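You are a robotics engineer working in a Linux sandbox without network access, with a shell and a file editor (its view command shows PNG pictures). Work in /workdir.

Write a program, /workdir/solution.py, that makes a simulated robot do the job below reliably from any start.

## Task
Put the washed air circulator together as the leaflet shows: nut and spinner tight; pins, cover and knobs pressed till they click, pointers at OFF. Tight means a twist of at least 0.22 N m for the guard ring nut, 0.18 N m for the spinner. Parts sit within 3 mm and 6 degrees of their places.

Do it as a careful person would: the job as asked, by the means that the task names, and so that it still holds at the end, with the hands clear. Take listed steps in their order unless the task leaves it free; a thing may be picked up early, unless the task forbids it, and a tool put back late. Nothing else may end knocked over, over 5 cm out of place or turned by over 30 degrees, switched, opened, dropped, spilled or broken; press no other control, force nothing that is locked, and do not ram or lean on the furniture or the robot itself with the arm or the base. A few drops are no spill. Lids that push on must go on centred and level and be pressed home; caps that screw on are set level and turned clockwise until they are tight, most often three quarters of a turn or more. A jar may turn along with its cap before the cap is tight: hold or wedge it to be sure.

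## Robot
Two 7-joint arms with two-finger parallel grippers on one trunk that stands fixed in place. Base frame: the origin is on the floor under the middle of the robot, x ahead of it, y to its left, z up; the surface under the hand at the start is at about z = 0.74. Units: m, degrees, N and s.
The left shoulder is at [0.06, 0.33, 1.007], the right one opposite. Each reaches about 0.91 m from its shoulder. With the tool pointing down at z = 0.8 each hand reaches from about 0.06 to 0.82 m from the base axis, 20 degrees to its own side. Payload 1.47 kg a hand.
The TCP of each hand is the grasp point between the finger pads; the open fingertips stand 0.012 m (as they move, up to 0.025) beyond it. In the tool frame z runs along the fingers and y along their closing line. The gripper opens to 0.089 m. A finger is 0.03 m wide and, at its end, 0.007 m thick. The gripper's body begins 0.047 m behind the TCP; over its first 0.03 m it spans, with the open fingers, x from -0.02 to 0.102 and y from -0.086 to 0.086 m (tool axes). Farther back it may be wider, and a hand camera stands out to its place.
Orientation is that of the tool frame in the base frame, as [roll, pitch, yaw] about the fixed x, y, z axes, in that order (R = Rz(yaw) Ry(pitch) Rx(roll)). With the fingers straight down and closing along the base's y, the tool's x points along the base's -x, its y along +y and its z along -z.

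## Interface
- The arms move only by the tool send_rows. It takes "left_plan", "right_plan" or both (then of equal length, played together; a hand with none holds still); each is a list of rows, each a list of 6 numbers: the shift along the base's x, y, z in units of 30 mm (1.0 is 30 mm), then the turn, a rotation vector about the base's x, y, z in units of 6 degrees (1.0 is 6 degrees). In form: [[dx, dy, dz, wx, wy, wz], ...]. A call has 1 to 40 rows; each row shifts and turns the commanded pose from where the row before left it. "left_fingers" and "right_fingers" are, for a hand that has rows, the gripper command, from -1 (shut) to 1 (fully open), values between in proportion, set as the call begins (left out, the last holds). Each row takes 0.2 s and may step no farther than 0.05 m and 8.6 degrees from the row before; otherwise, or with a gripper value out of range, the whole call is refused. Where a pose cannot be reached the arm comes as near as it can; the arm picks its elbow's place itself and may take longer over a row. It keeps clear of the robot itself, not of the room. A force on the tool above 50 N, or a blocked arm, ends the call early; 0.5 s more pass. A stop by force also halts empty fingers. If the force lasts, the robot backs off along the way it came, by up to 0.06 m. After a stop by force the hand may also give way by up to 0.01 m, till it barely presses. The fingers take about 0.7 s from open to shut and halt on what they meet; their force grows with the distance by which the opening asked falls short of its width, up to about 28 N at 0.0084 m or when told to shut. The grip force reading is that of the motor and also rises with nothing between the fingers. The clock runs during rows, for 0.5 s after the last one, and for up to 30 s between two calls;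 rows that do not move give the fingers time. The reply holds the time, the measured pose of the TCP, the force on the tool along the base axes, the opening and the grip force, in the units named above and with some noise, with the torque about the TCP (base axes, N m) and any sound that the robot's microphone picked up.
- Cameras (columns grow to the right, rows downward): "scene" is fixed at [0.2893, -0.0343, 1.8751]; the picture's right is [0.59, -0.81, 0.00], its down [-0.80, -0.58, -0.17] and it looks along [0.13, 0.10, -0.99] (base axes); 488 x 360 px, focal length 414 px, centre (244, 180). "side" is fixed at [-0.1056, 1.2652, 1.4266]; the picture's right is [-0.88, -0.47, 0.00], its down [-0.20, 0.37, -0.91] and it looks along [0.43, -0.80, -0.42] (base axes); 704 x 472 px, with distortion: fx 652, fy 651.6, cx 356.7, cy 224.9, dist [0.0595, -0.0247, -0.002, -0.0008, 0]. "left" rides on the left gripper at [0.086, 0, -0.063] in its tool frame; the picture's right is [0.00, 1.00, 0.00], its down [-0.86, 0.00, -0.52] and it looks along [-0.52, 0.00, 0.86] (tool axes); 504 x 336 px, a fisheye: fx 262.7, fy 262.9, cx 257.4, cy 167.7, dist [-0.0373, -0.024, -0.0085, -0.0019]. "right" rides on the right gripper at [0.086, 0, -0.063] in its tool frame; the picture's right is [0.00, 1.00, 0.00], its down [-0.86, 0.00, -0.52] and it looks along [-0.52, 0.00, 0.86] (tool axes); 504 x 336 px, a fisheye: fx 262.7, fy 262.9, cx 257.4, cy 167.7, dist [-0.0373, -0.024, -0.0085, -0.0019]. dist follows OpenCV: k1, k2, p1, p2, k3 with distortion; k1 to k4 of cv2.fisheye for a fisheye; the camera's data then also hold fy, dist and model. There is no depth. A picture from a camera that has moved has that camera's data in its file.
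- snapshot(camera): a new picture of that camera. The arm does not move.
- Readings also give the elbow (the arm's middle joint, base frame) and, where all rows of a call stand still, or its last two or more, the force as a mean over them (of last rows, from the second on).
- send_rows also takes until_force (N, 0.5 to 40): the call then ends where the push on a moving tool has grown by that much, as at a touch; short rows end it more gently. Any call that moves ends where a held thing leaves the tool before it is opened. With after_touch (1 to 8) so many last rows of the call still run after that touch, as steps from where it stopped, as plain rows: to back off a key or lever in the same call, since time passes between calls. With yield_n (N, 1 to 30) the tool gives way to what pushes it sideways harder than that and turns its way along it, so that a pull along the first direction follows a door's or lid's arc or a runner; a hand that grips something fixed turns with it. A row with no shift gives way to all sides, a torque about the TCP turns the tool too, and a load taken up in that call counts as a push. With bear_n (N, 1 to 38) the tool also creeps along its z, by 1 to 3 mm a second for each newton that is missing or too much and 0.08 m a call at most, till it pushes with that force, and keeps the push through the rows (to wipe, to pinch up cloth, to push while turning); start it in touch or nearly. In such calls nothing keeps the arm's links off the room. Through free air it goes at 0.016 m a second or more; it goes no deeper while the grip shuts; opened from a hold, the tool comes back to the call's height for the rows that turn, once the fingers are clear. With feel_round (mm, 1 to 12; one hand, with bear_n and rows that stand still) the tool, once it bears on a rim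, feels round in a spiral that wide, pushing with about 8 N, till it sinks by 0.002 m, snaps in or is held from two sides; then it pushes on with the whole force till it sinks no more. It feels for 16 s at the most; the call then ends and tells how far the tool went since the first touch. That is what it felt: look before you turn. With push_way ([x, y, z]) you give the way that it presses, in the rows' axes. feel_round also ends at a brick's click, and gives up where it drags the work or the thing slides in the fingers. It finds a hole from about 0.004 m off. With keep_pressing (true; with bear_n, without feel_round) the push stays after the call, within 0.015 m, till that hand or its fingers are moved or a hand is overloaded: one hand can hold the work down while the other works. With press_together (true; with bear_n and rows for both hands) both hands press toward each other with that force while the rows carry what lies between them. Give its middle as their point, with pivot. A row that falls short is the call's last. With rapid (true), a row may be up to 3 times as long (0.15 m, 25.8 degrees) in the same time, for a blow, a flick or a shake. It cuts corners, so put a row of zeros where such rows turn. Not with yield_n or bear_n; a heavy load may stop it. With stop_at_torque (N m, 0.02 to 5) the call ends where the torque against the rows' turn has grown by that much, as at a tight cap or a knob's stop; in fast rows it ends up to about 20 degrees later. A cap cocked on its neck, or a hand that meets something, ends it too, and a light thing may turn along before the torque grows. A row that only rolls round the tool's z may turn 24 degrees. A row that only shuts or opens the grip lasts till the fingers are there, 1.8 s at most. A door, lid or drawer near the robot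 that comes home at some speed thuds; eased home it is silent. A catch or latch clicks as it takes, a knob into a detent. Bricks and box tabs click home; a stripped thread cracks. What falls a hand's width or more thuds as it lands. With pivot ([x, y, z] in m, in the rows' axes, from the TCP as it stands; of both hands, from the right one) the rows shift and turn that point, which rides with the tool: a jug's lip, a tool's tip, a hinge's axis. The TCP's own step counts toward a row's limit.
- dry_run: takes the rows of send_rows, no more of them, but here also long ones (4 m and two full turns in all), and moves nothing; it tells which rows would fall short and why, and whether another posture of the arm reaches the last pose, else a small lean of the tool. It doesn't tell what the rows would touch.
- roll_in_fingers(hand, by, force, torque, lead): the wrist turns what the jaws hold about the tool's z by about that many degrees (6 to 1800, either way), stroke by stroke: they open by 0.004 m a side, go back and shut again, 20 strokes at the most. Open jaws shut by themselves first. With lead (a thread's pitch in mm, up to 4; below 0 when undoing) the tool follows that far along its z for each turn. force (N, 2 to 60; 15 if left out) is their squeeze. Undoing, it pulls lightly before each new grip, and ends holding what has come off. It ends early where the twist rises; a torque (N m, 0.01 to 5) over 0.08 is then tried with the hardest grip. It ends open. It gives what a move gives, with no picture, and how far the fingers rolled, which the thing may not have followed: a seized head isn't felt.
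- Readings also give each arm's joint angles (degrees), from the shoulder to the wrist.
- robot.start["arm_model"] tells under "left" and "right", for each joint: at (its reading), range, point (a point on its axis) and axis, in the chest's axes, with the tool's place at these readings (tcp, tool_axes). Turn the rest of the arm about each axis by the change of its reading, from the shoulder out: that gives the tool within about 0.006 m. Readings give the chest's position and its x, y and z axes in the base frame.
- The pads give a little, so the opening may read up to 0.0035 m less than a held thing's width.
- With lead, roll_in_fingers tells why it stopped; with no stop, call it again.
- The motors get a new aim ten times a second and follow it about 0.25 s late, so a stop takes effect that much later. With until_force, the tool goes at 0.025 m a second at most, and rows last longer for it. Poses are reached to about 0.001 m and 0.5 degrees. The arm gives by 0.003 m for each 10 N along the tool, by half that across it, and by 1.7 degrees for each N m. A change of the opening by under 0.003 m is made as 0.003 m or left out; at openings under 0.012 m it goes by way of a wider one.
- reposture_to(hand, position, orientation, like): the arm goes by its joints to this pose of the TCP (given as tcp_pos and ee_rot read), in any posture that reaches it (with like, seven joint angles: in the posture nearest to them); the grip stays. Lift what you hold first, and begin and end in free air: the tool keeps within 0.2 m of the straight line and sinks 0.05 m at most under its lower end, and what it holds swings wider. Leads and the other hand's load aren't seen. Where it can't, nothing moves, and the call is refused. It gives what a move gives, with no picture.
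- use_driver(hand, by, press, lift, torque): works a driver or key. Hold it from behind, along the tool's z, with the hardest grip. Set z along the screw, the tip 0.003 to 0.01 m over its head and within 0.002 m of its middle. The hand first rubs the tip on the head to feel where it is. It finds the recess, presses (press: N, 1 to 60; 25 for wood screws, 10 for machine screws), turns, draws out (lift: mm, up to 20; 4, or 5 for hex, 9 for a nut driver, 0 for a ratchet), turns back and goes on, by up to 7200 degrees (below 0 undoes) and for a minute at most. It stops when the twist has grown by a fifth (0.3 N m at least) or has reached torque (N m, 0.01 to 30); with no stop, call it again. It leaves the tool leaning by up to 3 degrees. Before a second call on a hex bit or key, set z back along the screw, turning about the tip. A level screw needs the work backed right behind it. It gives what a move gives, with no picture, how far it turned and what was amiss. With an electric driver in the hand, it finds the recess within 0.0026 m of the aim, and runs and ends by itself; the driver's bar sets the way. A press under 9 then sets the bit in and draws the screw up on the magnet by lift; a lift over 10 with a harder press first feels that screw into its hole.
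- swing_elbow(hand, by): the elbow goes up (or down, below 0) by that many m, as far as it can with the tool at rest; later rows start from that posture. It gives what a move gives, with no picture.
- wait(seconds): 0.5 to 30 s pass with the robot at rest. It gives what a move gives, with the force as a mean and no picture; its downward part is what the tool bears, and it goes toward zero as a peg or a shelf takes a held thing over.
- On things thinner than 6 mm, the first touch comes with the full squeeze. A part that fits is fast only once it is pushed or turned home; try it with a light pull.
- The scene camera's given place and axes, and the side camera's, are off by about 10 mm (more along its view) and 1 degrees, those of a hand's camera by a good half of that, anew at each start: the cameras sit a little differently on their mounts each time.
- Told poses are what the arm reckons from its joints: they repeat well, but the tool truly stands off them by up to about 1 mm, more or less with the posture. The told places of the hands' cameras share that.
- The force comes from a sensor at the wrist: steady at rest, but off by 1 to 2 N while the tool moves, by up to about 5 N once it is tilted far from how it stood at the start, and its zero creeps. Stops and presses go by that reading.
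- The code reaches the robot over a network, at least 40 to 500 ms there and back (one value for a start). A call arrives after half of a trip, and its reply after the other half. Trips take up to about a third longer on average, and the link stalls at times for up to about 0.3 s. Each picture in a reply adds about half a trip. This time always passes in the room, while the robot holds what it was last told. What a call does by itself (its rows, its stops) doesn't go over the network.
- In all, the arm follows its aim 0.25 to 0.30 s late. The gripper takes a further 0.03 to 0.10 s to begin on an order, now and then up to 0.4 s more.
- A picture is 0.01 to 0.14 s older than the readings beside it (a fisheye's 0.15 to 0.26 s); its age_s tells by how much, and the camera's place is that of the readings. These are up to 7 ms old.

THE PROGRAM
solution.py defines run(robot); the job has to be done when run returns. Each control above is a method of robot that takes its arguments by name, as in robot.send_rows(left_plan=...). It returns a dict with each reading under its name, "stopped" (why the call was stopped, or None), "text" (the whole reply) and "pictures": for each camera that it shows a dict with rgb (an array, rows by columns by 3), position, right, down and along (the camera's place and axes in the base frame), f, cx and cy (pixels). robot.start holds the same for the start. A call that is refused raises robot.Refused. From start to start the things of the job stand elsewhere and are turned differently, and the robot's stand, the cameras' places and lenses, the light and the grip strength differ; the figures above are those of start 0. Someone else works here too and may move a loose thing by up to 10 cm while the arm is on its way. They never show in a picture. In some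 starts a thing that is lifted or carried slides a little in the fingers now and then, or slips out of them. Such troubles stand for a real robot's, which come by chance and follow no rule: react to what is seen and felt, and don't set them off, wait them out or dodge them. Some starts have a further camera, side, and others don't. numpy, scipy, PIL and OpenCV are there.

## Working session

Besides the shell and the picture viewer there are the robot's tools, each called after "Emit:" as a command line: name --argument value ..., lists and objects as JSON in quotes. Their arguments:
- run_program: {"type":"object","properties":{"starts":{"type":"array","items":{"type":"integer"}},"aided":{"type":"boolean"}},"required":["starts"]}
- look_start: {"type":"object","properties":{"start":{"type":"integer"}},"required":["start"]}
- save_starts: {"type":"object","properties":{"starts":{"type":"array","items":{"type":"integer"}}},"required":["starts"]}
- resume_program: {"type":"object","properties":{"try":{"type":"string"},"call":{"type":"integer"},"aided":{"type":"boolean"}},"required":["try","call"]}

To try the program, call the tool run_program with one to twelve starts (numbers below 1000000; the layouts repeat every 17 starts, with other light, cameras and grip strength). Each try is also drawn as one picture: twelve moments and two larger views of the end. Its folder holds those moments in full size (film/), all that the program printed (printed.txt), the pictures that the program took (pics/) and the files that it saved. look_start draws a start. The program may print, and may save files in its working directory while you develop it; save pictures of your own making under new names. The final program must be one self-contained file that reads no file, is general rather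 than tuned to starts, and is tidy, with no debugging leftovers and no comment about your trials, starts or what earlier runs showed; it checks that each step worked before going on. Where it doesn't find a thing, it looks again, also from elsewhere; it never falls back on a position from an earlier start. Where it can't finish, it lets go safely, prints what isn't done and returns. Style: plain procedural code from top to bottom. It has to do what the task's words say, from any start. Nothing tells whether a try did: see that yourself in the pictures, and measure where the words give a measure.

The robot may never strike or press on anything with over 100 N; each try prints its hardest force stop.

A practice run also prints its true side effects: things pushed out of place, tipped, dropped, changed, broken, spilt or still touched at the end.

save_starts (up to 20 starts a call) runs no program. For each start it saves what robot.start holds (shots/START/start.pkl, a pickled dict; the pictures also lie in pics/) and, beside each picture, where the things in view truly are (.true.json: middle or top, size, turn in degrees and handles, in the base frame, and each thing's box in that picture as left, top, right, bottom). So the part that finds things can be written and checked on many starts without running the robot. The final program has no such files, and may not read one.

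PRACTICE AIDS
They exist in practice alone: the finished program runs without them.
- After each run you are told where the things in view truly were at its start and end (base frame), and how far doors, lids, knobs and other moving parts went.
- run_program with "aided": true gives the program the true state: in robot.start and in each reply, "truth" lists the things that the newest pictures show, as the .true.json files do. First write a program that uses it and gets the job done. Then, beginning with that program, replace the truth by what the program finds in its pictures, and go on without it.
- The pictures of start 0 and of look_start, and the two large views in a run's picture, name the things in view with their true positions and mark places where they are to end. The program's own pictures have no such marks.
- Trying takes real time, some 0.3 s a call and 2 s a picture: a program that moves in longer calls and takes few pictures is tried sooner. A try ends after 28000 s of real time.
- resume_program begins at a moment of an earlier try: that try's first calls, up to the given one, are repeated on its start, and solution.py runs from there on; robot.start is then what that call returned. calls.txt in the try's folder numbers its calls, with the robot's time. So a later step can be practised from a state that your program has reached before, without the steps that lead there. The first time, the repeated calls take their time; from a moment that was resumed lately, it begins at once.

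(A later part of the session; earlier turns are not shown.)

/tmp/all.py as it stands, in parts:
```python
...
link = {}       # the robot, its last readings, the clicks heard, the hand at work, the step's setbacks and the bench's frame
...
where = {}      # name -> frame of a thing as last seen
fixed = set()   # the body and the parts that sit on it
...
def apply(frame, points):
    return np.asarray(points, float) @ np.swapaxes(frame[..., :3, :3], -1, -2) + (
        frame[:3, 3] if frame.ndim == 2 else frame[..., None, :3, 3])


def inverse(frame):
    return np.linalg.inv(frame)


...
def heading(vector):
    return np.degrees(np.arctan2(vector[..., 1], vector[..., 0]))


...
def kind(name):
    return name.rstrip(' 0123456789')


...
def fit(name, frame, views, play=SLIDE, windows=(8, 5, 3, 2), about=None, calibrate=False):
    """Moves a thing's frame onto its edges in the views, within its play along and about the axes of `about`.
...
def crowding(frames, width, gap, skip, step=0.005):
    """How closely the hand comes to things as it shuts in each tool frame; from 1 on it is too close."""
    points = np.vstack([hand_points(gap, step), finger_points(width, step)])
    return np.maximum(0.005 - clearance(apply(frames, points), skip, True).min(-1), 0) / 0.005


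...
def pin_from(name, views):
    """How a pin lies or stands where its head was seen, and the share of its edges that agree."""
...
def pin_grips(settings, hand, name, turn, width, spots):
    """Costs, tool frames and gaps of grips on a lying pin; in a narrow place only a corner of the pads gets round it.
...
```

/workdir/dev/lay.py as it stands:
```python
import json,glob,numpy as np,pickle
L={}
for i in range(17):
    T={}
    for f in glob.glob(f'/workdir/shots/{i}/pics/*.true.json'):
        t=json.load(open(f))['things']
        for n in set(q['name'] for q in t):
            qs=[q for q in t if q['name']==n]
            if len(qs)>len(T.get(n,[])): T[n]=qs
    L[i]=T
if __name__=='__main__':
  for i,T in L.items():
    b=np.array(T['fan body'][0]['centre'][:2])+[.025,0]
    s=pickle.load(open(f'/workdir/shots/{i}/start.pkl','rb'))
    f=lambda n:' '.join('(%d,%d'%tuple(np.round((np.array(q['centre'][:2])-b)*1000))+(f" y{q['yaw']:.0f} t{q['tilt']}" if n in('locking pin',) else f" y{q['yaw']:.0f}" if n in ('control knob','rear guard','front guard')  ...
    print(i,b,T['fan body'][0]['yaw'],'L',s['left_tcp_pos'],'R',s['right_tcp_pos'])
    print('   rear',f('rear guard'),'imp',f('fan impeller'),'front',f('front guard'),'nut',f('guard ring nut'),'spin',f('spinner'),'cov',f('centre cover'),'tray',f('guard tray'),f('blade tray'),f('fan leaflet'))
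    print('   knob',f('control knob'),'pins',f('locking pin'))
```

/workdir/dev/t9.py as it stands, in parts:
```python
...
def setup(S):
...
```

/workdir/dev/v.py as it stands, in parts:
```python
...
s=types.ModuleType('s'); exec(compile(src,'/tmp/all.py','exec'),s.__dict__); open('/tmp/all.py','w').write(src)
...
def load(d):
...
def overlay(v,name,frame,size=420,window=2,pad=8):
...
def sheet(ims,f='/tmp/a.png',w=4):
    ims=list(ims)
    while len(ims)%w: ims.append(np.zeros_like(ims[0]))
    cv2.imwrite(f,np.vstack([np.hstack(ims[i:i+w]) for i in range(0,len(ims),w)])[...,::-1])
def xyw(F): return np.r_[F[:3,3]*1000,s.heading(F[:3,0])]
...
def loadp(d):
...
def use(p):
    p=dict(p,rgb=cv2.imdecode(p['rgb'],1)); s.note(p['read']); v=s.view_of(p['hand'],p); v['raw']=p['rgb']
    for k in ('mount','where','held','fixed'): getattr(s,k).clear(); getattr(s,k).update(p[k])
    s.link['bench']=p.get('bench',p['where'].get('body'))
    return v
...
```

```bash
cd /workdir; sed -n '1156,1168p;1405,1450p' runs/034_start39/log.txt | sed 's/  */ /g' | cut -c1-170 | grep -v " fit "
```

```text
1417.5 #936 grip (0.5164 -0.2443 0.7701 s42 l-0) (0.027, np.float64(0.03102941945186968), np.float64(0.006039111444831399)) crowd 1.2402630503392622 strain 0.021441550982
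1424.6 #937 . send r 1 {'right_fingers': -0.3011392015344667} (0.4811 -0.2401 0.8228 s12 l30) F [-0.27, 0.45, 0.9] Tz -0.07 o 0.0308 q3 3 q7 -3 q5 4 q6 -11 ey -0.317 {'ha
1426.5 #938 . repo r 0 (0.5163 -0.2437 0.8200 s42 l-0) F [0.0, 0.1, 0.7] Tz -0.02 o 0.0308 q3 1 q7 -31 q5 -1 q6 39 ey -0.310 {'hardest press of base, trunk or arm so far'
1427.6 #939 . send r 2 (0.5164 -0.2448 0.8108 s42 l-0) F [0.0, 0.3, 0.8] Tz -0.01 o 0.0308 q3 1 q7 -32 q5 -0 q6 38 ey -0.310 {'hardest press of base, trunk or arm so far'
1427.6 #939 > grasp right pin 3 0.027 0.006039111444831399 0.002
1429.4 #940 . send r 4 {'until_force': 6} (0.5164 -0.2445 0.7919 s42 l0) F [0.06, 0.2, 0.8] Tz -0.01 o 0.0308 q3 1 q7 -31 q5 -1 q6 35 ey -0.308 {'hardest press of base, t
1430.5 #941 . send r 2 (0.5166 -0.2442 0.7893 s42 l0) F [0.1, 0.1, 0.8] Tz -0.02 o 0.0308 q3 1 q7 -31 q5 -1 q6 34 ey -0.308 {'hardest press of base, trunk or arm so far':
1431.5 #942 . send r 2 (0.5167 -0.2442 0.7870 s42 l0) F [0.0, 0.4, 1.1] Tz -0.01 o 0.0308 q3 1 q7 -31 q5 -1 q6 34 ey -0.307 {'hardest press of base, trunk or arm so far':
1432.6 #943 . send r 2 (0.5159 -0.2446 0.7851 s42 l0) F [0.0, 0.2, 0.9] Tz -0.02 o 0.0308 q3 1 q7 -31 q5 -1 q6 34 ey -0.307 {'hardest press of base, trunk or arm so far':
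1433.6 #944 . send r 2 (0.5167 -0.2445 0.7847 s42 l-0) F [-1.7, -0.4, 4.1] Tz -0.06 o 0.0308 q3 1 q7 -31 q5 -1 q6 34 ey -0.307 {'hardest press of base, trunk or arm so fa
1433.6 #944 ! grasp Setback('the fingers met something beside the pin')
1433.6 #944 ! lay_out Setback('the fingers met something beside the pin')
1433.6 #944 ! stand_up Setback('the fingers met something beside the pin')
1668.0 #1099 choose pin 3 cost 17.93 right (0.5109 -0.2215 0.7729 s-48 l52) (0.5407 -0.2153 0.7867 s-15 l-38)
1668.0 #1099 choose pin 3 cost 17.79 right (0.5109 -0.2215 0.7729 s-48 l52) (0.5385 -0.2439 0.7867 s30 l-38)
1668.0 #1099 > lay_out pin 3
1668.0 #1099 > any_grip right pin 3
1668.0 #1099 grip (0.5157 -0.2430 0.7701 s42 l0) (0.027, np.float64(0.031009422239838606), np.float64(0.006052368441026913)) crowd 1.2295232391015922 strain 0.02364989708
1675.9 #1100 . send r 1 {'right_fingers': -0.3015895891928242} (0.4801 -0.2394 0.8240 s12 l30) F [-0.12, 0.73, 0.92] Tz -0.07 o 0.0308 q3 -1 q7 1 q5 -1 q6 -11 ey -0.318 {
1677.8 #1101 . repo r 0 (0.5154 -0.2431 0.8202 s42 l0) F [0.1, 0.4, 0.4] Tz -0.03 o 0.0308 q3 2 q7 -31 q5 -1 q6 39 ey -0.311 {'hardest press of base, trunk or arm so far'
1678.8 #1102 . send r 2 (0.5160 -0.2430 0.8102 s42 l-0) F [0.3, 0.3, 0.9] Tz -0.01 o 0.0308 q3 2 q7 -31 q5 -1 q6 38 ey -0.310 {'hardest press of base, trunk or arm so far
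1678.8 #1102 > grasp right pin 3 0.027 0.006052368441026913 0.002
1680.6 #1103 . send r 4 {'until_force': 6} (0.5158 -0.2427 0.7920 s42 l-0) F [0.27, 0.31, 0.89] Tz -0.01 o 0.0308 q3 2 q7 -31 q5 -1 q6 35 ey -0.308 {'hardest press of bas
1681.7 #1104 . send r 2 (0.5158 -0.2428 0.7898 s42 l-0) F [0.3, 0.4, 0.9] Tz -0.01 o 0.0308 q3 2 q7 -31 q5 -1 q6 35 ey -0.308 {'hardest press of base, trunk or arm so far
1682.7 #1105 . send r 2 (0.5163 -0.2431 0.7877 s42 l-0) F [0.3, 0.4, 0.8] Tz -0.01 o 0.0308 q3 2 q7 -31 q5 -1 q6 34 ey -0.308 {'hardest press of base, trunk or arm so far
1683.8 #1106 . send r 2 (0.5154 -0.2432 0.7858 s42 l-0) F [0.4, 0.5, 0.7] Tz -0.02 o 0.0308 q3 2 q7 -31 q5 -1 q6 34 ey -0.308 {'hardest press of base, trunk or arm so far
1684.9 #1107 . send r 2 (0.5157 -0.2432 0.7850 s42 l-0) F [-0.4, 0.2, 3.4] Tz -0.04 o 0.0308 q3 2 q7 -31 q5 -1 q6 34 ey -0.308 {'hardest press of base, trunk or arm so fa
1686.2 #1108 . send r 2 (0.5157 -0.2432 0.7848 s42 l0) F [-1.0, -1.0, 5.9] Tz -0.08 o 0.0308 q3 2 q7 -30 q5 -1 q6 33 ey -0.307 {'hardest press of base, trunk or arm so fa
1686.2 #1108 ! grasp Setback('the fingers met something beside the pin')
1686.2 #1108 ! lay_out Setback('the fingers met something beside the pin')
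1686.2 #1108 ! stand_up Setback('the fingers met something beside the pin')
1686.2 #1108 ! fit_pin Setback('the fingers met something beside the pin')
1686.2 #1108 > recover
1687.7 #1109 . send r 1 {'right_fingers': -0.1711711711711712} (0.5153 -0.2429 0.7848 s42 l-0) F [0.41, 0.39, 0.87] Tz -0.02 o 0.0367 q3 2 q7 -30 q5 -2 q6 33 ey -0.307 {'
1689.6 #1110 . send r 6 (0.5155 -0.2433 0.8124 s42 l0) F [0.2, 0.2, 0.6] Tz -0.01 o 0.0367 q3 2 q7 -31 q5 -1 q6 38 ey -0.311 {'hardest press of base, trunk or arm so far'
1689.6 #1110 > fit_pin pin 3
1689.6 #1110 > find pin 3
1689.6 #1110 > survey right 0
1691.9 #1111 . repo r 0 (0.5832 -0.0409 0.9541 s29 l25) F [-0.1, 0.4, 0.9] Tz -0.04 o 0.0367 q3 1 q7 0 q5 -0 q6 29 ey -0.281 {'hardest press of base, trunk or arm so far'
1693.7 #1112 . send r 2 (0.5820 -0.0392 0.9558 s29 l25) F [-0.1, 0.4, 0.7] Tz -0.04 o 0.0367 q3 1 q7 1 q5 -1 q6 28 ey -0.281 {'hardest press of base, trunk or arm so far'
1695.0 #1113 . send r 1 {'right_fingers': 1.0} (0.5823 -0.0392 0.9552 s29 l25) F [-0.22, 0.6, 0.8] Tz -0.05 o 0.0888 q3 1 q7 1 q5 -1 q6 28 ey -0.281 {'hardest press of ba
1696.7 #1115 . repo r 0 (0.5805 -0.2256 0.9545 s12 l25) F [-0.1, 0.8, 0.8] Tz -0.07 o 0.0888 q3 -7 q7 -0 q5 -0 q6 26 ey -0.323 {'hardest press of base, trunk or arm so fa
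1697.7 #1116 . send r 2 (0.5809 -0.2234 0.9545 s11 l25) F [-0.1, 0.8, 0.9] Tz -0.06 o 0.0888 q3 -7 q7 1 q5 -1 q6 26 ey -0.322 {'hardest press of base, trunk or arm so far
1697.7 #1117 seen cover(-82,-146) pin 3(-134,-386)
1697.7 #1117 > study_pins pin 3
1701.3 #1118 . repo r 0 (0.5196 -0.2292 0.8331 s67 l-0) F [0.0, 0.5, 0.6] Tz -0.01 o 0.0888 q3 -3 q7 -56 q5 1 q6 42 ey -0.304 {'hardest press of base, trunk or arm so far
1702.3 #1119 . send r 2 (0.5200 -0.2287 0.8336 s67 l0) F [0.3, 0.5, 0.6] Tz -0.01 o 0.0888 q3 -3 q7 -55 q5 1 q6 41 ey -0.304 {'hardest press of base, trunk or arm so far'
1705.6 #1121 . repo r 0 (0.5199 -0.2314 0.8335 s-43 l-0) F [0.2, 0.5, 0.6] Tz 0.0 o 0.0888 q3 -3 q7 54 q5 1 q6 42 ey -0.304 {'hardest press of base, trunk or arm so far':
1706.7 #1122 . send r 2 (0.5216 -0.2318 0.8336 s-43 l-0) F [0.2, 0.3, 0.6] Tz -0.02 o 0.0888 q3 -3 q7 54 q5 1 q6 42 ey -0.304 {'hardest press of base, trunk or arm so far
1708.9 #1124 . repo r 0 (0.4807 -0.2389 0.8240 s12 l30) F [-0.1, 0.8, 1.3] Tz -0.07 o 0.0888 q3 -2 q7 0 q5 -0 q6 -11 ey -0.318 {'hardest press of base, trunk or arm so fa
1710.0 #1125 . send r 2 (0.4795 -0.2393 0.8227 s12 l30) F [-0.2, 0.6, 0.9] Tz -0.06 o 0.0888 q3 -2 q7 0 q5 -0 q6 -11 ey -0.318 {'hardest press of base, trunk or arm so fa
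1710.0 #1126 pin 3 err [-0.2 -0.4 0. ] true [0.524, -0.235, 0.751] yaw 46.0/132 tilt 91/90
1710.0 #1126 > stand_up pin 3
1710.0 #1126 choose pin 3 cost 18.34 right (0.5108 -0.2213 0.7729 s-48 l52) (0.5409 -0.1700 0.7867 s-15 l-38)
1710.0 #1126 choose pin 3 cost 17.69 right (0.5108 -0.2213 0.7729 s-48 l52) (0.5406 -0.2152 0.7867 s-15 l-38)
1710.0 #1126 choose pin 3 cost 17.68 right (0.5108 -0.2213 0.7729 s-48 l52) (0.5383 -0.2437 0.7867 s30 l-38)
1710.0 #1126 > lay_out pin 3
1710.0 #1126 > any_grip right pin 3
```

```bash
cd /workdir/dev; sed -n 60,80p v.py; cat t67.py; cat res.py; cat mock.py | head -70
```

```text
            P[p['call']]=p
    return P
s.link["setbacks"]=0
def use(p):
    p=dict(p,rgb=cv2.imdecode(p['rgb'],1)); s.note(p['read']); v=s.view_of(p['hand'],p); v['raw']=p['rgb']
    for k in ('mount','where','held','fixed'): getattr(s,k).clear(); getattr(s,k).update(p[k])
    s.link['bench']=p.get('bench',p['where'].get('body'))
    return v
def nearest_truth(v,k,F):
    G=[g for kk,g,_ in truth_frames(v['truth'] or []) if kk==k]
    return min(G,key=lambda g:s.length((g-F)[:3,3])) if G else None
from v import *
fp=s.finger_points
for key,c,name in eval(sys.argv[1]):
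    P=loadp(key); V=[use(P[k]) for k in [k for k in sorted(P) if k<=c][-3:]]
    s.where[name]=s.pin_from(name,V)[0]; print(key,c)
    for taper in (0.27,0.41):
        s.finger_points=lambda o,st,t=None:fp(o,st,taper if t else 0.41); R=[]
        for i,(*pinch, depths,risk) in enumerate(s.PINCHES[:6 if s.where[name][2,2]>-0.05 else 4]):
            bounds = [(-25, 25), (-30, 56), depths, (-0.0135, 0.0135), (-0.005, 0.005)]
            best = s.differential_evolution(lambda x: s.pin_grips(x, 'right', name, *pinch)[0], bounds, maxiter=25, popsize=12, seed=0, polish=False, updating='deferred', vectorized=True)
            _,F,g=s.pin_grips(best.x[:,None],'right',name,*pinch)
            R.append((best.fun+risk,'%s %.2f %s crowd %.2f'%(['side','END','FACE'][i//2],best.fun+risk,(best.x*[1,1,1000,1000,1000]).round(1)[:4],s.crowding(F[0],pinch[1],g[0],[name],0.003))))
        print('   ',taper,' | '.join(r[1] for r in sorted(R)[:2]),flush=True)
# python res.py RUN:START SNAPCALL body.py  -> solution.py that restores the state of that snapshot and runs body's go()
import sys,pickle,base64,subprocess
from v import *
P=loadp(sys.argv[1]); p=P[int(sys.argv[2])]; st=s.link['robot'].start
def plain(x):
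    if isinstance(x,np.ndarray): return 'np.array(%r)'%x.tolist()
    if isinstance(x,dict): return '{'+', '.join('%r: %s'%(k,plain(v)) for k,v in x.items())+'}'
    if isinstance(x,(tuple,list)): return '('+''.join(plain(v)+', ' for v in x)+')'
    if isinstance(x,(np.floating,np.integer)): return repr(x.item())
    return repr(x)
state={k:p.get(k) for k in('mount','where','held','fixed','fast','turns','bench','extra')}
state['start']={k:st[k] for k in('chest position','arm_model')}
txt='\nSTATE = '+plain(state)+'\n'+open(sys.argv[3]).read()+'''
def run(robot):
    r=DevRobot(robot); now=robot.start; r.start=dict(now,**STATE['start']); link['robot']=r; note(now); link['bench']=STATE['bench']
    for k in('mount','where','held','fixed','fast','turns'): globals()[k].update(STATE[k])
    for k,v in (STATE['extra'] or {}).items(): globals()[k].update(v)
    for h in HANDS: aim[h]=tool(h)
    try: go()
    except Exception as e:
        dlog(traceback.format_exc()); print(repr(e))
'''
open('/tmp/extra.py','w').write(txt); subprocess.run(['sh','/workdir/dev/mk.sh','/tmp/extra.py'])
# kinematic mock of the robot: catches logic errors and checks the travel paths
from t9 import *
import traceback
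class Mock:
    class Refused(Exception): pass
    def __init__(m,st):
        m.start=st; m.F={h:s.tool(h) for h in s.HANDS}; m.q={h:s.reading(h,'joint angles') for h in s.HANDS}; m.o={h:0.0888 for h in s.HANDS}
        m.n=dict(rows=0,repo=0); m.gap=9; m.room=(9,); m.heard=None
    def wall(m,g,h,how):
        m.gap=min(m.gap,g)
        if g<-0.004: print('   wall %.4f'%g,STEP[0],h,how,pp(m.F[h]),m.q[h].round(),[f.name for f in traceback.extract_stack()][-8:-3])
    def reply(m):
        r=dict(stopped=None,heard=m.heard); m.heard=None
        for h in s.HANDS:
            r.update({h+'_tcp_pos':m.F[h][:3,3],h+'_ee_rot':Rotation.from_matrix(m.F[h][:3,:3]).as_euler('xyz',degrees=True),h+'_wrist_force':np.zeros(3),h+'_torque':np.zeros(3),h+'_opening':m.o[h],h+'_joint angles':m.q[h]})
        return r
    def send_rows(m,**k):
        h='left' if 'left_plan' in k else 'right'; m.n['rows']+=1; assert 1<=len(k[h+'_plan'])<=40
        for row in k[h+'_plan']:
            row=np.array(row); assert s.length(row[:3])*0.03<=0.05,row; assert s.length(row[3:])*6<=8.6 or abs(abs(row[3:]@m.F[h][:3,2])-s.length(row[3:]))<1e-3,row
            G=np.eye(4); G[:3,:3]=Rotation.from_rotvec(row[3:]*6,degrees=True).as_matrix()@m.F[h][:3,:3]; G[:3,3]=m.F[h][:3,3]+0.03*row[:3]; m.F[h]=G
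        m.q[h]=s.posture(h,m.F[h])[1]; m.wall(s.wall_gap(h,m.q[h]),h,'rows')
        if h+'_fingers' in k: m.o[h]=max((k[h+'_fingers']+1)/2*0.0888,WIDTH[0] if k[h+'_fingers']==-1 else 0)
        if PRESS[0] and m.o[h]==0 and m.F[h][2,3]<PRESS[0]: m.heard='snap'
        return m.reply()
    def reposture_to(m,hand,position,orientation,like):
        m.n['repo']+=1; J=np.linspace(m.q[hand],like,30); m.wall(s.wall_gap(hand,J).min(),hand,'repo')
        r=s.room(hand,s.reckon(hand,J)).min()
        if r<0.012: print('   room %.4f'%r,STEP[0],hand,pp(m.F[hand]),m.q[hand].round(),np.round(position,3),np.round(like),[f.name for f in traceback.extract_stack()][-7:-2])
        if r<m.room[0]: m.room=(round(r,4),STEP[0],hand)
        m.q[hand]=np.array(like); m.F[hand]=s.nudge(np.r_[position,Rotation.from_euler('xyz',orientation,degrees=True).as_rotvec()]); return m.reply()
WIDTH=[0]; PRESS=[0]; STEP=['']
s.snap=lambda h:dict(hand=h,told=s.tool(h)@s.CAMERA); s.fit=lambda n,f,*a,**k:(f,0.9); s.read_pointer=lambda f,v:(f,0.9); s.spots=lambda *a:[]
def wrap(n,pre,post=lambda:0):
    f=getattr(s,n)
    def g(*a,**k):
        pre(*a)
        try: return f(*a,**k)
        finally: post()
    setattr(s,n,g)
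wrap('grasp',lambda h,n,f,w,*a:WIDTH.__setitem__(0,w),lambda:WIDTH.__setitem__(0,0))
wrap('press',lambda n:PRESS.__setitem__(0,s.where[n][2,3]+s.BULK[s.kind(n)][0][1]+0.028),lambda:PRESS.__setitem__(0,0))
def survey(hand,variant=0):
    s.call_on(hand)
    for y in (0.17,0.36): s.look(hand,s.on_bench(-0.07,s.SIDE[hand]*y,0.01)[:3,3],0.30,(0,35,-35)[variant%3],25)
def tighten(name,*a): s.locate('left'); s.fast.add(name)
def calibrate(hand):
    s.call_on(hand); point=s.on_body(-0.03,0,0.06)[:3,3]; way=np.sign(s.reading(hand,'joint angles')[6])*s.SIDE[hand] or 1
    for turn,lean in ((125,-5),(65,25),(0,45),(0,10),(-65,25),(-125,-5)): s.look(hand,point,0.23,way*turn,lean)
s.survey,s.tighten,s.calibrate,s.find_body=survey,tighten,calibrate,lambda:None
s.pin_from=lambda n,v:(s.where[n],0.9)
for n in [n for n in dir(s) if n.startswith('fit_')]: wrap(n,lambda name:STEP.__setitem__(0,name))
ch=s.choose
def choose(n,*a):
    r=ch(n,*a)
    if r[1] and r[0]>2.5 and len(a)<3: print('   choose',n,'%.1f'%r[0],r[1],pp(s.where[n]@r[2]),pp(r[3]@r[2]),'strain %.2f %.2f'%(s.strain(r[1],s.where[n]@r[2]),s.strain(r[1],r[3]@r[2])))
    return r
s.choose=choose
lg=s.let_go
def let_go(hand,place=None):
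    f=sys._getframe(1)
    if f.f_code.co_name=='lay_out':
        f=f.f_locals; k=[i for i in f['hopeful'] if np.allclose(f['spots'][i],f['spot'])][0]
        print('   lay',f['name'],hand,f['width'],pp(f['frame']),'->',pp(f['spot']@f['grip']),'cost %.1f'%f['costs'][k],'off',f['turns_off'][k%12])
    return lg(hand,place)
s.let_go=let_go
for S in map(int,sys.argv[1:]):
    setup(S); s.held.clear(); s.fast.clear(); s.turns.clear(); m=Mock(s.link['robot'].start); t=time.time(); STEP[0]='start'
    try: s.run(m)
    except Exception as e: print(repr(e))
```

```bash
cd /workdir/dev; cat > t70.py <<'E'
from v import *
P=loadp('34:39'); ks=[k for k in sorted(P) if k<=936][-3:]
V=[use(P[k]) for k in ks]
name='pin 3'; F=s.pin_from(name,V)[0]; s.where[name]=F
print('pin',xyw(F),s.apply(F,s.HEAD)*1000,[xyw(s.where[f'socket {i}']) for i in range(3)])
ims=[]
for v in V:
    ims.append(overlay(v,'pin',F,pad=45)); 
for v in V:
    ims.append(overlay(v,'socket',s.where['socket 2'],pad=45)); 
sheet(ims,w=3)
for i,(*pinch, depths,risk) in enumerate(s.PINCHES):
    bounds = [(-25, 25), (-30, 56), depths, (-0.0135, 0.0135), (-0.005, 0.005)]
    best = s.differential_evolution(lambda x: s.pin_grips(x, 'right', name, *pinch)[0], bounds, maxiter=25, popsize=12, seed=0, polish=False, updating='deferred', vectorized=True)
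    _,F,g=s.pin_grips(best.x[:,None],'right',name,*pinch)
    print('%s %.2f %s crowd %.2f'%(['side','END','FACE'][i//2],best.fun+risk,(best.x*[1,1,1000,1000,1000]).round(1),s.crowding(F[0],pinch[1],g[0],[name],0.003)))
E
python t70.py;  sed -n '1450,1480p' ../runs/034_start39/log.txt | sed 's/  */ /g' | cut -c1-150 | grep -v " fit "
```

```text
pin [ 534.01 -246.55  751.    132.81] [ 520.42 -231.87  751.  ] [array([ 519.57, -165.6 ,  744.  ,   -0.05]), array([ 519.53, -210.6 ,  744.  ,   -0.05]), array([ 519.49, -255.6 ,  744.  ,   -0.05])]
side 3.06 [-18.  -28.8   1.7  12.3   3. ] crowd 1.33
side 2.70 [-21.8  44.9   3.7 -12.4  -0.1] crowd 1.15
END 1.64 [25.  -0.2  5.  -3.4 -1.9] crowd 1.10
END 1.48 [25.   0.4  5.3  3.4 -0.2] crowd 1.10
FACE 2.98 [ 24.2 -28.2   2.4   8.   -4.9] crowd 0.99
FACE 2.19 [ 14.1 -30.    2.4  11.7   3.3] crowd 0.86
1710.0 #1126 > any_grip right pin 3
1710.0 #1126 grip (0.5221 -0.2372 0.7719 s67 l-0) (0.027, np.float64(0.03269664430372104), np.float64(0.004257138282056566)) crowd 1.2724220380476767 
1717.0 #1127 . send r 1 {'right_fingers': -0.2635890922585352} (0.4792 -0.2385 0.8220 s12 l30) F [-0.25, 0.79, 0.86] Tz -0.07 o 0.0328 q3 -2 q7 0 q5 -
1719.0 #1128 . repo r 0 (0.5218 -0.2371 0.8219 s68 l-0) F [0.3, 0.2, 0.6] Tz -0.02 o 0.0328 q3 2 q7 -55 q5 -1 q6 40 ey -0.309 {'hardest press of base,
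1720.1 #1129 . send r 2 (0.5223 -0.2369 0.8119 s68 l-0) F [0.1, 0.3, 0.7] Tz -0.01 o 0.0328 q3 2 q7 -55 q5 -1 q6 39 ey -0.308 {'hardest press of base,
1720.1 #1129 > grasp right pin 3 0.027 0.004257138282056566 0.002
1721.9 #1130 . send r 4 {'until_force': 6} (0.5225 -0.2376 0.7935 s68 l0) F [0.28, 0.51, 0.69] Tz -0.01 o 0.0328 q3 2 q7 -56 q5 -0 q6 35 ey -0.307 {'h
1722.9 #1131 . send r 2 (0.5219 -0.2368 0.7915 s68 l0) F [0.2, 0.2, 0.7] Tz -0.02 o 0.0328 q3 2 q7 -56 q5 -0 q6 35 ey -0.306 {'hardest press of base, 
1724.0 #1132 . send r 2 (0.5224 -0.2376 0.7896 s68 l0) F [0.2, 0.5, 0.8] Tz -0.01 o 0.0328 q3 2 q7 -56 q5 -0 q6 35 ey -0.306 {'hardest press of base, 
1725.1 #1133 . send r 2 (0.5220 -0.2367 0.7874 s68 l0) F [0.2, 0.4, 0.7] Tz -0.01 o 0.0328 q3 2 q7 -56 q5 -0 q6 34 ey -0.306 {'hardest press of base, 
1726.1 #1134 . send r 2 (0.5221 -0.2369 0.7856 s68 l0) F [0.3, 0.3, 0.6] Tz -0.01 o 0.0328 q3 2 q7 -56 q5 -0 q6 34 ey -0.306 {'hardest press of base, 
1727.2 #1135 . send r 2 (0.5221 -0.2377 0.7832 s68 l0) F [0.3, 0.4, 0.7] Tz -0.01 o 0.0328 q3 2 q7 -56 q5 -0 q6 34 ey -0.306 {'hardest press of base, 
1728.3 #1136 . send r 2 (0.5220 -0.2376 0.7823 s68 l0) F [0.3, 0.4, 0.6] Tz -0.01 o 0.0328 q3 2 q7 -56 q5 -0 q6 34 ey -0.306 {'hardest press of base, 
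1729.3 #1137 . send r 2 (0.5218 -0.2372 0.7804 s68 l0) F [0.4, -1.0, 1.0] Tz 0.0 o 0.0328 q3 2 q7 -56 q5 -1 q6 33 ey -0.305 {'hardest press of base, t
1730.4 #1138 . send r 2 (0.5225 -0.2365 0.7776 s68 l0) F [0.4, 0.4, 0.7] Tz -0.01 o 0.0328 q3 2 q7 -56 q5 -0 q6 33 ey -0.305 {'hardest press of base, 
1731.5 #1139 . send r 2 (0.5217 -0.2372 0.7761 s68 l0) F [0.2, 0.3, 0.8] Tz -0.01 o 0.0328 q3 2 q7 -56 q5 -1 q6 33 ey -0.305 {'hardest press of base, 
1732.5 #1140 . send r 2 (0.5219 -0.2370 0.7735 s68 l0) F [0.2, 0.3, 0.6] Tz -0.01 o 0.0328 q3 2 q7 -56 q5 -1 q6 32 ey -0.305 {'hardest press of base, 
1733.6 #1141 . send r 2 (0.5222 -0.2372 0.7727 s68 l0) F [0.2, 0.6, 0.6] Tz -0.01 o 0.0328 q3 2 q7 -56 q5 -1 q6 32 ey -0.305 {'hardest press of base, 
1734.7 #1142 . send r 2 (0.5224 -0.2371 0.7714 s68 l0) F [0.2, 0.4, 0.5] Tz -0.01 o 0.0328 q3 2 q7 -56 q5 -1 q6 32 ey -0.305 {'hardest press of base, 
1735.7 #1143 . send r 1 {'right_fingers': -1.0} (0.5228 -0.2372 0.7716 s67 l0) F [0.72, 0.25, 0.63] Tz 0.01 o 0.0272 q3 2 q7 -56 q5 -1 q6 32 ey -0.305
1737.4 #1144 . send r 5 (0.5226 -0.2371 0.7762 s68 l0) F [0.4, 0.41, 0.56] Tz -0.01 o 0.0272 q3 2 q7 -56 q5 -1 q6 33 ey -0.305 {'hardest press of base
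1739.1 #1145 . send r 5 (0.5223 -0.2370 0.8019 s68 l0) F [0.3, 0.3, 0.6] Tz -0.02 o 0.0272 q3 2 q7 -56 q5 -0 q6 37 ey -0.308 {'hardest press of base, 
1740.2 #1146 . send r 2 (0.5221 -0.2371 0.8165 s68 l0) F [0.3, 0.4, 0.4] Tz -0.02 o 0.0272 q3 2 q7 -56 q5 -0 q6 39 ey -0.309 {'hardest press of base, 
1741.9 #1147 . repo r 0 (0.6157 -0.1463 0.8169 s119 l-0) F [0.1, 0.0, 0.4] Tz 0.0 o 0.0272 q3 2 q7 -99 q5 -2 q6 49 ey -0.272 {'hardest press of base, 
1743.0 #1148 . send r 2 (0.6163 -0.1469 0.7971 s119 l-0) F [0.1, 0.4, 0.6] Tz -0.01 o 0.0272 q3 2 q7 -99 q5 -2 q6 47 ey -0.270 {'hardest press of base
1744.5 #1149 . send r 4 {'until_force': 6} (0.6161 -0.1460 0.7837 s119 l-0) F [0.31, 0.37, 0.56] Tz -0.01 o 0.0272 q3 2 q7 -99 q5 -2 q6 45 ey -0.268 {
1745.6 #1150 . send r 2 (0.6167 -0.1471 0.7817 s119 l-0) F [0.2, 0.4, 0.4] Tz -0.01 o 0.0272 q3 2 q7 -99 q5 -2 q6 45 ey -0.268 {'hardest press of base
1746.7 #1151 . send r 2 (0.6163 -0.1459 0.7798 s119 l-0) F [0.2, 0.5, 0.6] Tz -0.02 o 0.0272 q3 2 q7 -99 q5 -2 q6 45 ey -0.268 {'hardest press of base
1747.7 #1152 . send r 2 (0.6164 -0.1470 0.7774 s119 l-0) F [0.2, 0.4, 0.7] Tz -0.01 o 0.0272 q3 2 q7 -99 q5 -2 q6 44 ey -0.268 {'hardest press of base
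1748.8 #1153 . send r 2 (0.6157 -0.1461 0.7754 s119 l-0) F [0.2, 0.3, 0.5] Tz -0.01 o 0.0272 q3 2 q7 -99 q5 -2 q6 44 ey -0.268 {'hardest press of base
1749.9 #1154 . send r 2 (0.6157 -0.1462 0.7745 s119 l-0) F [0.2, 0.4, 0.6] Tz -0.01 o 0.0272 q3 2 q7 -99 q5 -2 q6 44 ey -0.267 {'hardest press of base
```

View /tmp/a.png

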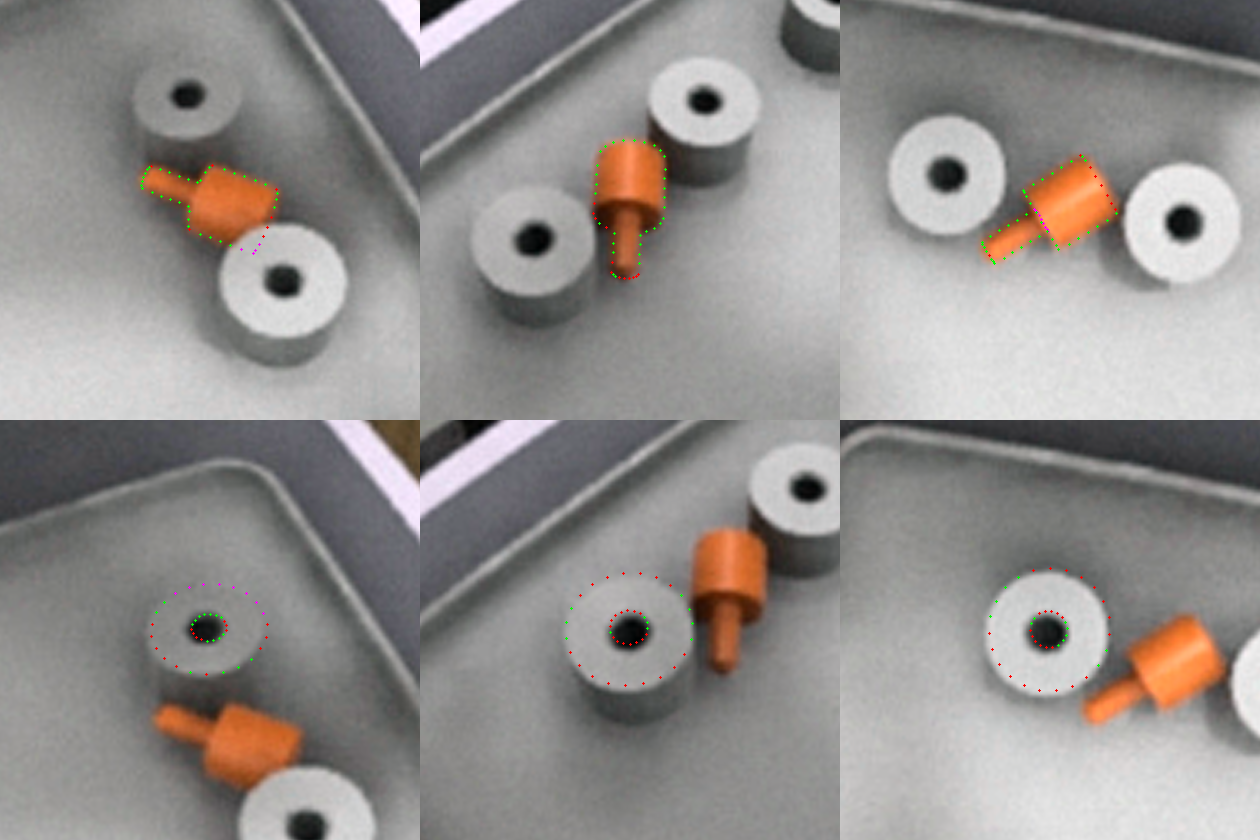

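```bash
cd /workdir; python - <<'E'
import glob,collections,re
R=collections.defaultdict(list)
for f in sorted(glob.glob('runs/02[59]_*/printed.txt')+glob.glob('runs/03[04]_*/printed.txt')):
    r,S=re.findall(r'(\d+)_start(\d+)',f)[0]; L=[l for l in open(f).read().split('\n') if l.startswith(('Setback','Not'))]
    c=collections.Counter(re.sub(r'Setback: (the )?','',l)[:42] for l in L)
    R[int(S)%17].append(f'{r}:{S} '+'; '.join(f'{n}x {k}' for k,n in c.items()))
for k in sorted(R):
    print(k,' || '.join(R[k]))
E
```

```text
0 025:0 1x pin is not where it was || 029:17 1x right hand was stopped: stopped in row 2 ( || 030:34 1x row 1 steps farther than a row can; nothin; 1x fingers did not close on the rear guard || 034:51 1x nut is not where it was; 1x left arm was stopped on its way: stopped i
1 025:1 7x pin did not click; 1x Not done: pin 2, pin 3, cover || 029:18 4x fingers met something beside the pin || 030:35  || 034:52 1x fingers did not close on the cover
2 025:2 1x pin did not click; 1x fingers did not close on the pin; 1x pin is not where it was; 1x right arm was stopped on its way: out of r; 6x right hand was stopped as it rose: None; 1x Not done: pin 3, cover || 029:19  || 034:53 
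3 025:3 1x fingers did not close on the knob || 030:37 
4 025:4 1x fingers did not close on the knob; 2x pin did not click; 1x pin is not where it was || 029:21 1x left hand met something || 034:55 
5 025:5 1x fingers did not close on the pin; 4x pin did not go into its place; 1x right arm was stopped on its way: out of r; 3x right hand was stopped as it rose: None; 1x Not done: pin 3, cover || 029:22  || 030:39 1x it found no way there; nothing moved || 034:39 2x right arm was stopped on its way: stopped ; 7x fingers met something beside the pin
6 029:23  || 034:57 1x right arm was stopped on its way: stopped 
7 025:7 1x pin did not click || 029:24 1x right arm was stopped on its way: stopped  || 030:41  || 034:58 
8 025:8 1x body is not where it was; 2x left arm was stopped on its way: stopped i; 1x pin did not click || 030:42  || 034:59 1x left arm was stopped on its way: stopped i; 11x fingers met something beside the impeller; 1x Not done: impeller, spinner, front guard, 
9 025:9  || 030:43 
10 029:27  || 034:61 
11 029:28 1x right hand was stopped: stopped in row 2 ( || 030:45 1x knob is not where it was
12 025:12 1x fingers did not close on the knob; 1x right hand was stopped as it rose: stopped; 2x right arm was stopped on its way: stopped ; 1x right arm was stopped on its way: out of r; 8x right hand was stopped as it rose: None; 1x Not done: pin 3, cover || 029:29 1x nut is not where it was; 1x front guard is not where it was || 034:63 1x impeller is not where it was
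13 029:30  || 030:47 1x impeller is not where it was
14 025:14 1x fingers met something beside the front gua; 6x pin did not click || 030:48 5x fingers met something beside the pin; 2x fingers did not close on the pin || 034:65 1x fingers did not close on the pin; 3x fingers met something beside the pin || 034:82 
15 029:32 1x right arm was stopped on its way: out of r || 030:49 
16 025:16  || 030:50 
```

```bash
cd /workdir/dev; grep -n "  grip\|! grasp\|! lay_out Setback('the pin" ../runs/034_start65/log.txt ../runs/030_start48/log.txt ../runs/029_start18/log.txt | sed 's/np.float64//g; s/  */ /g; s/\(\.[0-9]\{4\}\)[0-9]*/\1/g; s/..\/runs\///; s/\/log.txt:[0-9]*://' | cut -c1-150; grep -n "> lay_out" ../runs/034_start65/log.txt ../runs/030_start48/log.txt ../runs/029_start18/log.txt | sed 's/  */ /g; s/..\/runs\///; s/\/log.txt:[0-9]*://' | tr '\n' ';'
```

```text
034_start651102.8 #708 grip (0.6119 -0.2702 0.7709 s-63 l-0) (0.014, (0.0180), (0.0053)) crowd 0.0 strain 0.0078
034_start651130.9 #724 ! grasp Setback('the fingers did not close on the pin')
034_start651153.4 #743 grip (0.6357 -0.3221 0.7708 s-70 l0) (0.014, (0.0180), (0.0054)) crowd 0.0 strain 0.0180
034_start651380.6 #922 grip (0.6165 -0.2137 0.7716 s47 l-0) (0.027, (0.0310), (0.0045)) crowd 0.0 strain 0.0091
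034_start651604.3 #1103 grip (0.5901 -0.2907 0.7722 s22 l-0) (0.027, (0.0310), (0.0038)) crowd 1.1832 strain 0.0009
034_start651625.7 #1117 ! grasp Setback('the fingers met something beside the pin')
034_start651647.6 #1135 grip (0.5901 -0.2901 0.7721 s22 l-1) (0.027, (0.0310), (0.0039)) crowd 1.1885 strain 0.0050
034_start651669.0 #1149 ! grasp Setback('the fingers met something beside the pin')
034_start651689.3 #1167 grip (0.5873 -0.2908 0.7724 s22 l1) (0.027, (0.0310), (0.0037)) crowd 1.1766 strain 0.0043
034_start651710.4 #1181 ! grasp Setback('the fingers met something beside the pin')
034_start651730.2 #1199 grip (0.5998 -0.2785 0.7746 s22 l-22) (0.014, (0.0180), (0.0025)) crowd 0.7384 strain 0.0937
030_start481358.5 #725 grip (0.6114 -0.2708 0.7714 s-63 l-0) (0.014, (0.0180)) crowd 0.0 strain 0.0027
030_start481647.1 #907 grip (0.6148 -0.2140 0.7715 s48 l0) (0.027, (0.0310)) crowd 0.0 strain 0.0026
030_start481893.8 #1063 grip (0.5936 -0.2868 0.7723 s26 l-7) (0.027, (0.0310)) crowd 1.1676 strain 0.0516
030_start481922.6 #1079 ! grasp Setback('the fingers met something beside the pin')
030_start481950.8 #1098 grip (0.5960 -0.2787 0.7746 s22 l-23) (0.014, (0.0180)) crowd 0.8313 strain 0.0964
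030_start481983.3 #1116 ! grasp Setback('the fingers did not close on the pin')
030_start482011.2 #1134 grip (0.5883 -0.2892 0.7716 s24 l-1) (0.027, (0.0310)) crowd 1.0369 strain 0.0269
030_start482039.1 #1149 ! grasp Setback('the fingers met something beside the pin')
030_start482065.2 #1167 grip (0.5888 -0.2885 0.7716 s26 l0) (0.027, (0.0310)) crowd 1.0693 strain 0.0027
030_start482091.9 #1181 ! grasp Setback('the fingers met something beside the pin')
030_start482119.5 #1199 grip (0.5885 -0.2891 0.7716 s25 l0) (0.027, (0.0310)) crowd 1.0501 strain 0.0135
030_start482146.2 #1213 ! grasp Setback('the fingers met something beside the pin')
030_start482173.7 #1231 grip (0.5883 -0.2886 0.7718 s25 l0) (0.027, (0.0310)) crowd 1.0621 strain 0.0114
030_start482201.4 #1245 ! grasp Setback('the fingers met something beside the pin')
030_start482228.7 #1263 grip (0.5885 -0.2810 0.7794 s26 l0) (0.014, (0.0180)) crowd 0.5814 strain 0.0051
030_start482261.9 #1280 ! grasp Setback('the fingers did not close on the pin')
030_start482289.6 #1298 grip (0.5855 -0.2898 0.7742 s-152 l-21) (0.027, (0.0310)) crowd 1.0279 strain 0.6944
029_start181047.4 #689 grip (0.5049 -0.3290 0.7712 s-72 l-0) (0.014, (0.0180)) crowd 0.0 strain 0.0277
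029_start181252.6 #846 grip (0.4562 -0.2866 0.7763 s-32 l-25) (0.014, (0.0180)) crowd 0.9814 strain 0.2612
029_start181277.1 #862 ! grasp Setback('the fingers met something beside the pin')
029_start181298.5 #880 grip (0.4563 -0.2867 0.7759 s-32 l-27) (0.014, (0.0181)) crowd 1.0109 strain 0.2545
029_start181324.3 #895 ! grasp Setback('the fingers met something beside the pin')
029_start181346.4 #913 grip (0.4568 -0.2870 0.7756 s-33 l-27) (0.014, (0.0180)) crowd 1.0043 strain 0.2654
029_start181372.9 #928 ! grasp Setback('the fingers met something beside the pin')
029_start181394.2 #946 grip (0.4556 -0.2861 0.7763 s-32 l-24) (0.014, (0.0180)) crowd 0.9980 strain 0.2583
029_start181416.9 #961 ! grasp Setback('the fingers met something beside the pin')
029_start181437.4 #979 grip (0.4572 -0.2857 0.7767 s-32 l-23) (0.014, (0.0181)) crowd 0.7242 strain 0.2534
034_start651102.8 #708 > lay_out pin 1;034_start651153.4 #743 > lay_out pin 1;034_start651380.6 #922 > lay_out pin 2;034_start651604.3 #1103 > lay_out pin 3;034_start651647.6 #1135 > lay_out pin 3;034_start651689.3 #1167 > lay_out pin 3;034_start651730.2 #1199 > lay_out pin 3;030_start481358.5 #725 > lay_out pin 1;030_start481647.1 #907 > lay_out pin 2;030_start481893.8 #1063 > lay_out pin 3;030_start481950.8 #1098 > lay_out pin 3;030_start482011.2 #1134 > lay_out pin 3;030_start482065.2 #1167 > lay_out pin 3;030_start482119.5 #1199 > lay_out pin 3;030_start482173.7 #1231 > lay_out pin 3;030_start482228.7 #1263 > lay_out pin 3;030_start482289.6 #1298 > lay_out pin 3;029_start181047.4 #689 > lay_out pin 2;029_start181252.6 #846 > lay_out pin 3;029_start181298.5 #880 > lay_out pin 3;029_start181346.4 #913 > lay_out pin 3;029_start181394.2 #946 > lay_out pin 3;029_start181437.4 #979 > lay_out pin 3;
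```

```bash
cd /workdir/dev; cat > t71.py <<'E'
from v import *
CASES=[('34:39',936,'pin 3'),('34:39',1043,'pin 3'),('34:65',1103,'pin 3'),('34:65',1199,'pin 3'),('30:48',1063,'pin 3'),('30:48',1134,'pin 3'),('30:48',1298,'pin 3'),('29:18',846,'pin 3')]
ST=[]
for key,c,name in CASES:
    P=loadp(key); V=[use(P[k]) for k in [k for k in sorted(P) if k<=c][-3:]]
    for k in [t for t in s.where if s.kind(t)=='socket']:
        F,q=s.fit('socket',s.where[k],V,s.SLIDE,(5,3,2))
        if q>0.5: s.where[k]=F
    s.where[name]=s.pin_from(name,V)[0]
    ST.append((key,c,name,dict(s.where),set(s.fixed),s.link['bench']))
pickle.dump(ST,open('/tmp/pinstates.pkl','wb'))
E
python t71.py; cat > t72.py <<'E'
from v import *
from t9 import setup
setup(5)
for key,c,name,W,fx,b in pickle.load(open('/tmp/pinstates.pkl','rb')):
    s.where.clear(); s.where.update(W); s.fixed.clear(); s.fixed.update(fx); s.link['bench']=b
    loc=s.inverse(W['socket 1']); print(key,c,'head',s.apply(loc,s.apply(W[name],s.HEAD))*1000,'axis %.0f'%s.heading(W[name][:3,2]),'tilt %.2f'%W[name][2,2])
    for sk in (25,50):
      R=[]
      for i,(*pinch, depths,risk) in enumerate(s.PINCHES):
        if sk>25 and i//2!=1: continue
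        bounds = [(-sk, sk), (-30, 56), depths, (-0.0135, 0.0135), (-0.005, 0.005)]
        best = s.differential_evolution(lambda x: s.pin_grips(x, 'right', name, *pinch)[0], bounds, maxiter=25, popsize=12, seed=0, polish=False, updating='deferred', vectorized=True)
        _,F,g=s.pin_grips(best.x[:,None],'right',name,*pinch)
        R.append((best.fun+risk,'%s %.2f %s cr %.2f'%(['side','END','FACE'][i//2],best.fun+risk,(best.x*[1,1,1000,1000,1000]).round(0)[:4],s.crowding(F[0],pinch[1],g[0],[name],0.003))))
      print('   ',sk,' | '.join(r[1] for r in sorted(R)[:3]),flush=True)
E
python t72.py
```

```text
34:39 936 head [ -0.04 -21.09   7.  ] axis 133 tilt 0.00
    25 END 1.69 [-1.  0.  6. 11.] cr 1.24 | END 2.06 [25. -1.  5. -2.] cr 1.26 | FACE 2.21 [ 15. -30.   2.  12.] cr 0.86
    50 END 0.55 [38.  0.  5.  2.] cr 0.47 | END 0.63 [38. -1.  5. -3.] cr 0.47
34:39 1043 head [ -0.06 -21.18   7.  ] axis 132 tilt 0.00
    25 END 1.62 [ 0.  0.  6. 11.] cr 1.24 | END 2.27 [25. -0.  5. -2.] cr 1.33 | FACE 2.28 [ 16. -30.   2.  12.] cr 0.86
    50 END 0.55 [39.  0.  5.  2.] cr 0.46 | END 0.64 [39. -1.  5. -2.] cr 0.46
34:65 1103 head [ 14.62 -26.26   7.  ] axis 112 tilt 0.00
    25 END 1.38 [ 0. -1.  4. -7.] cr 1.15 | FACE 1.57 [ -0. -21.   3.  -9.] cr 0.75 | END 1.86 [  2. -21.   3.   8.] cr 1.19
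    50 END 1.39 [ 0. -0.  4. -1.] cr 1.15 | END 1.87 [  1. -20.   3.   7.] cr 1.16
34:65 1199 head [ 14.66 -25.89   7.  ] axis 113 tilt 0.00
    25 END 1.54 [-0. -1.  4. -4.] cr 1.21 | FACE 1.61 [ -0. -22.   3.  -9.] cr 0.77 | side 1.85 [ -4.  36.   2. -12.] cr 1.07
    50 END 1.53 [-0. -0.  4. -7.] cr 1.21 | END 1.97 [  0. -21.   3.  10.] cr 1.22
30:48 1063 head [ 15.25 -25.6    7.  ] axis 112 tilt 0.00
    25 END 1.21 [-19.  -9.   2.  -9.] cr 0.68 | FACE 1.56 [ -0. -21.   3.  -9.] cr 0.76 | side 1.93 [-11.  36.   2. -13.] cr 0.98
    50 END 1.23 [-20.  -8.   2.  -9.] cr 0.70 | END 2.07 [  2. -21.   3.  10.] cr 1.26
30:48 1134 head [ 12.59 -28.99   7.  ] axis 115 tilt 0.00
    25 END 0.92 [ -0.   0.   2. -11.] cr 0.80 | END 1.12 [  1. -21.   3.   9.] cr 0.85 | FACE 1.17 [ -0.   1.   3. -11.] cr 0.56
    50 END 0.92 [  0.   0.   2. -12.] cr 0.81 | END 1.13 [  1. -22.   2.   9.] cr 0.83
30:48 1298 head [ 15.3  -27.76   7.  ] axis 118 tilt 0.00
    25 END 0.91 [ 0. -0.  2. -7.] cr 0.78 | FACE 1.15 [ -0.  -1.   3. -10.] cr 0.54 | END 1.19 [  0. -21.   3.  11.] cr 0.90
    50 END 0.91 [ 0. -0.  2. -7.] cr 0.78 | END 1.17 [  4. -20.   3.   9.] cr 0.89
29:18 846 head [-12.39 -28.6    7.  ] axis -33 tilt 0.00
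    25 side 1.08 [ -0. -26.   3.  12.] cr 0.91 | side 2.06 [-6.  6.  4. -7.] cr 1.26 | FACE 2.94 [ 25. -14.   2.  11.] cr 1.03
    50 END 3.43 [27. -0.  5.  4.] cr 1.69 | END 3.45 [  8.   0.   2. -13.] cr 1.51
```

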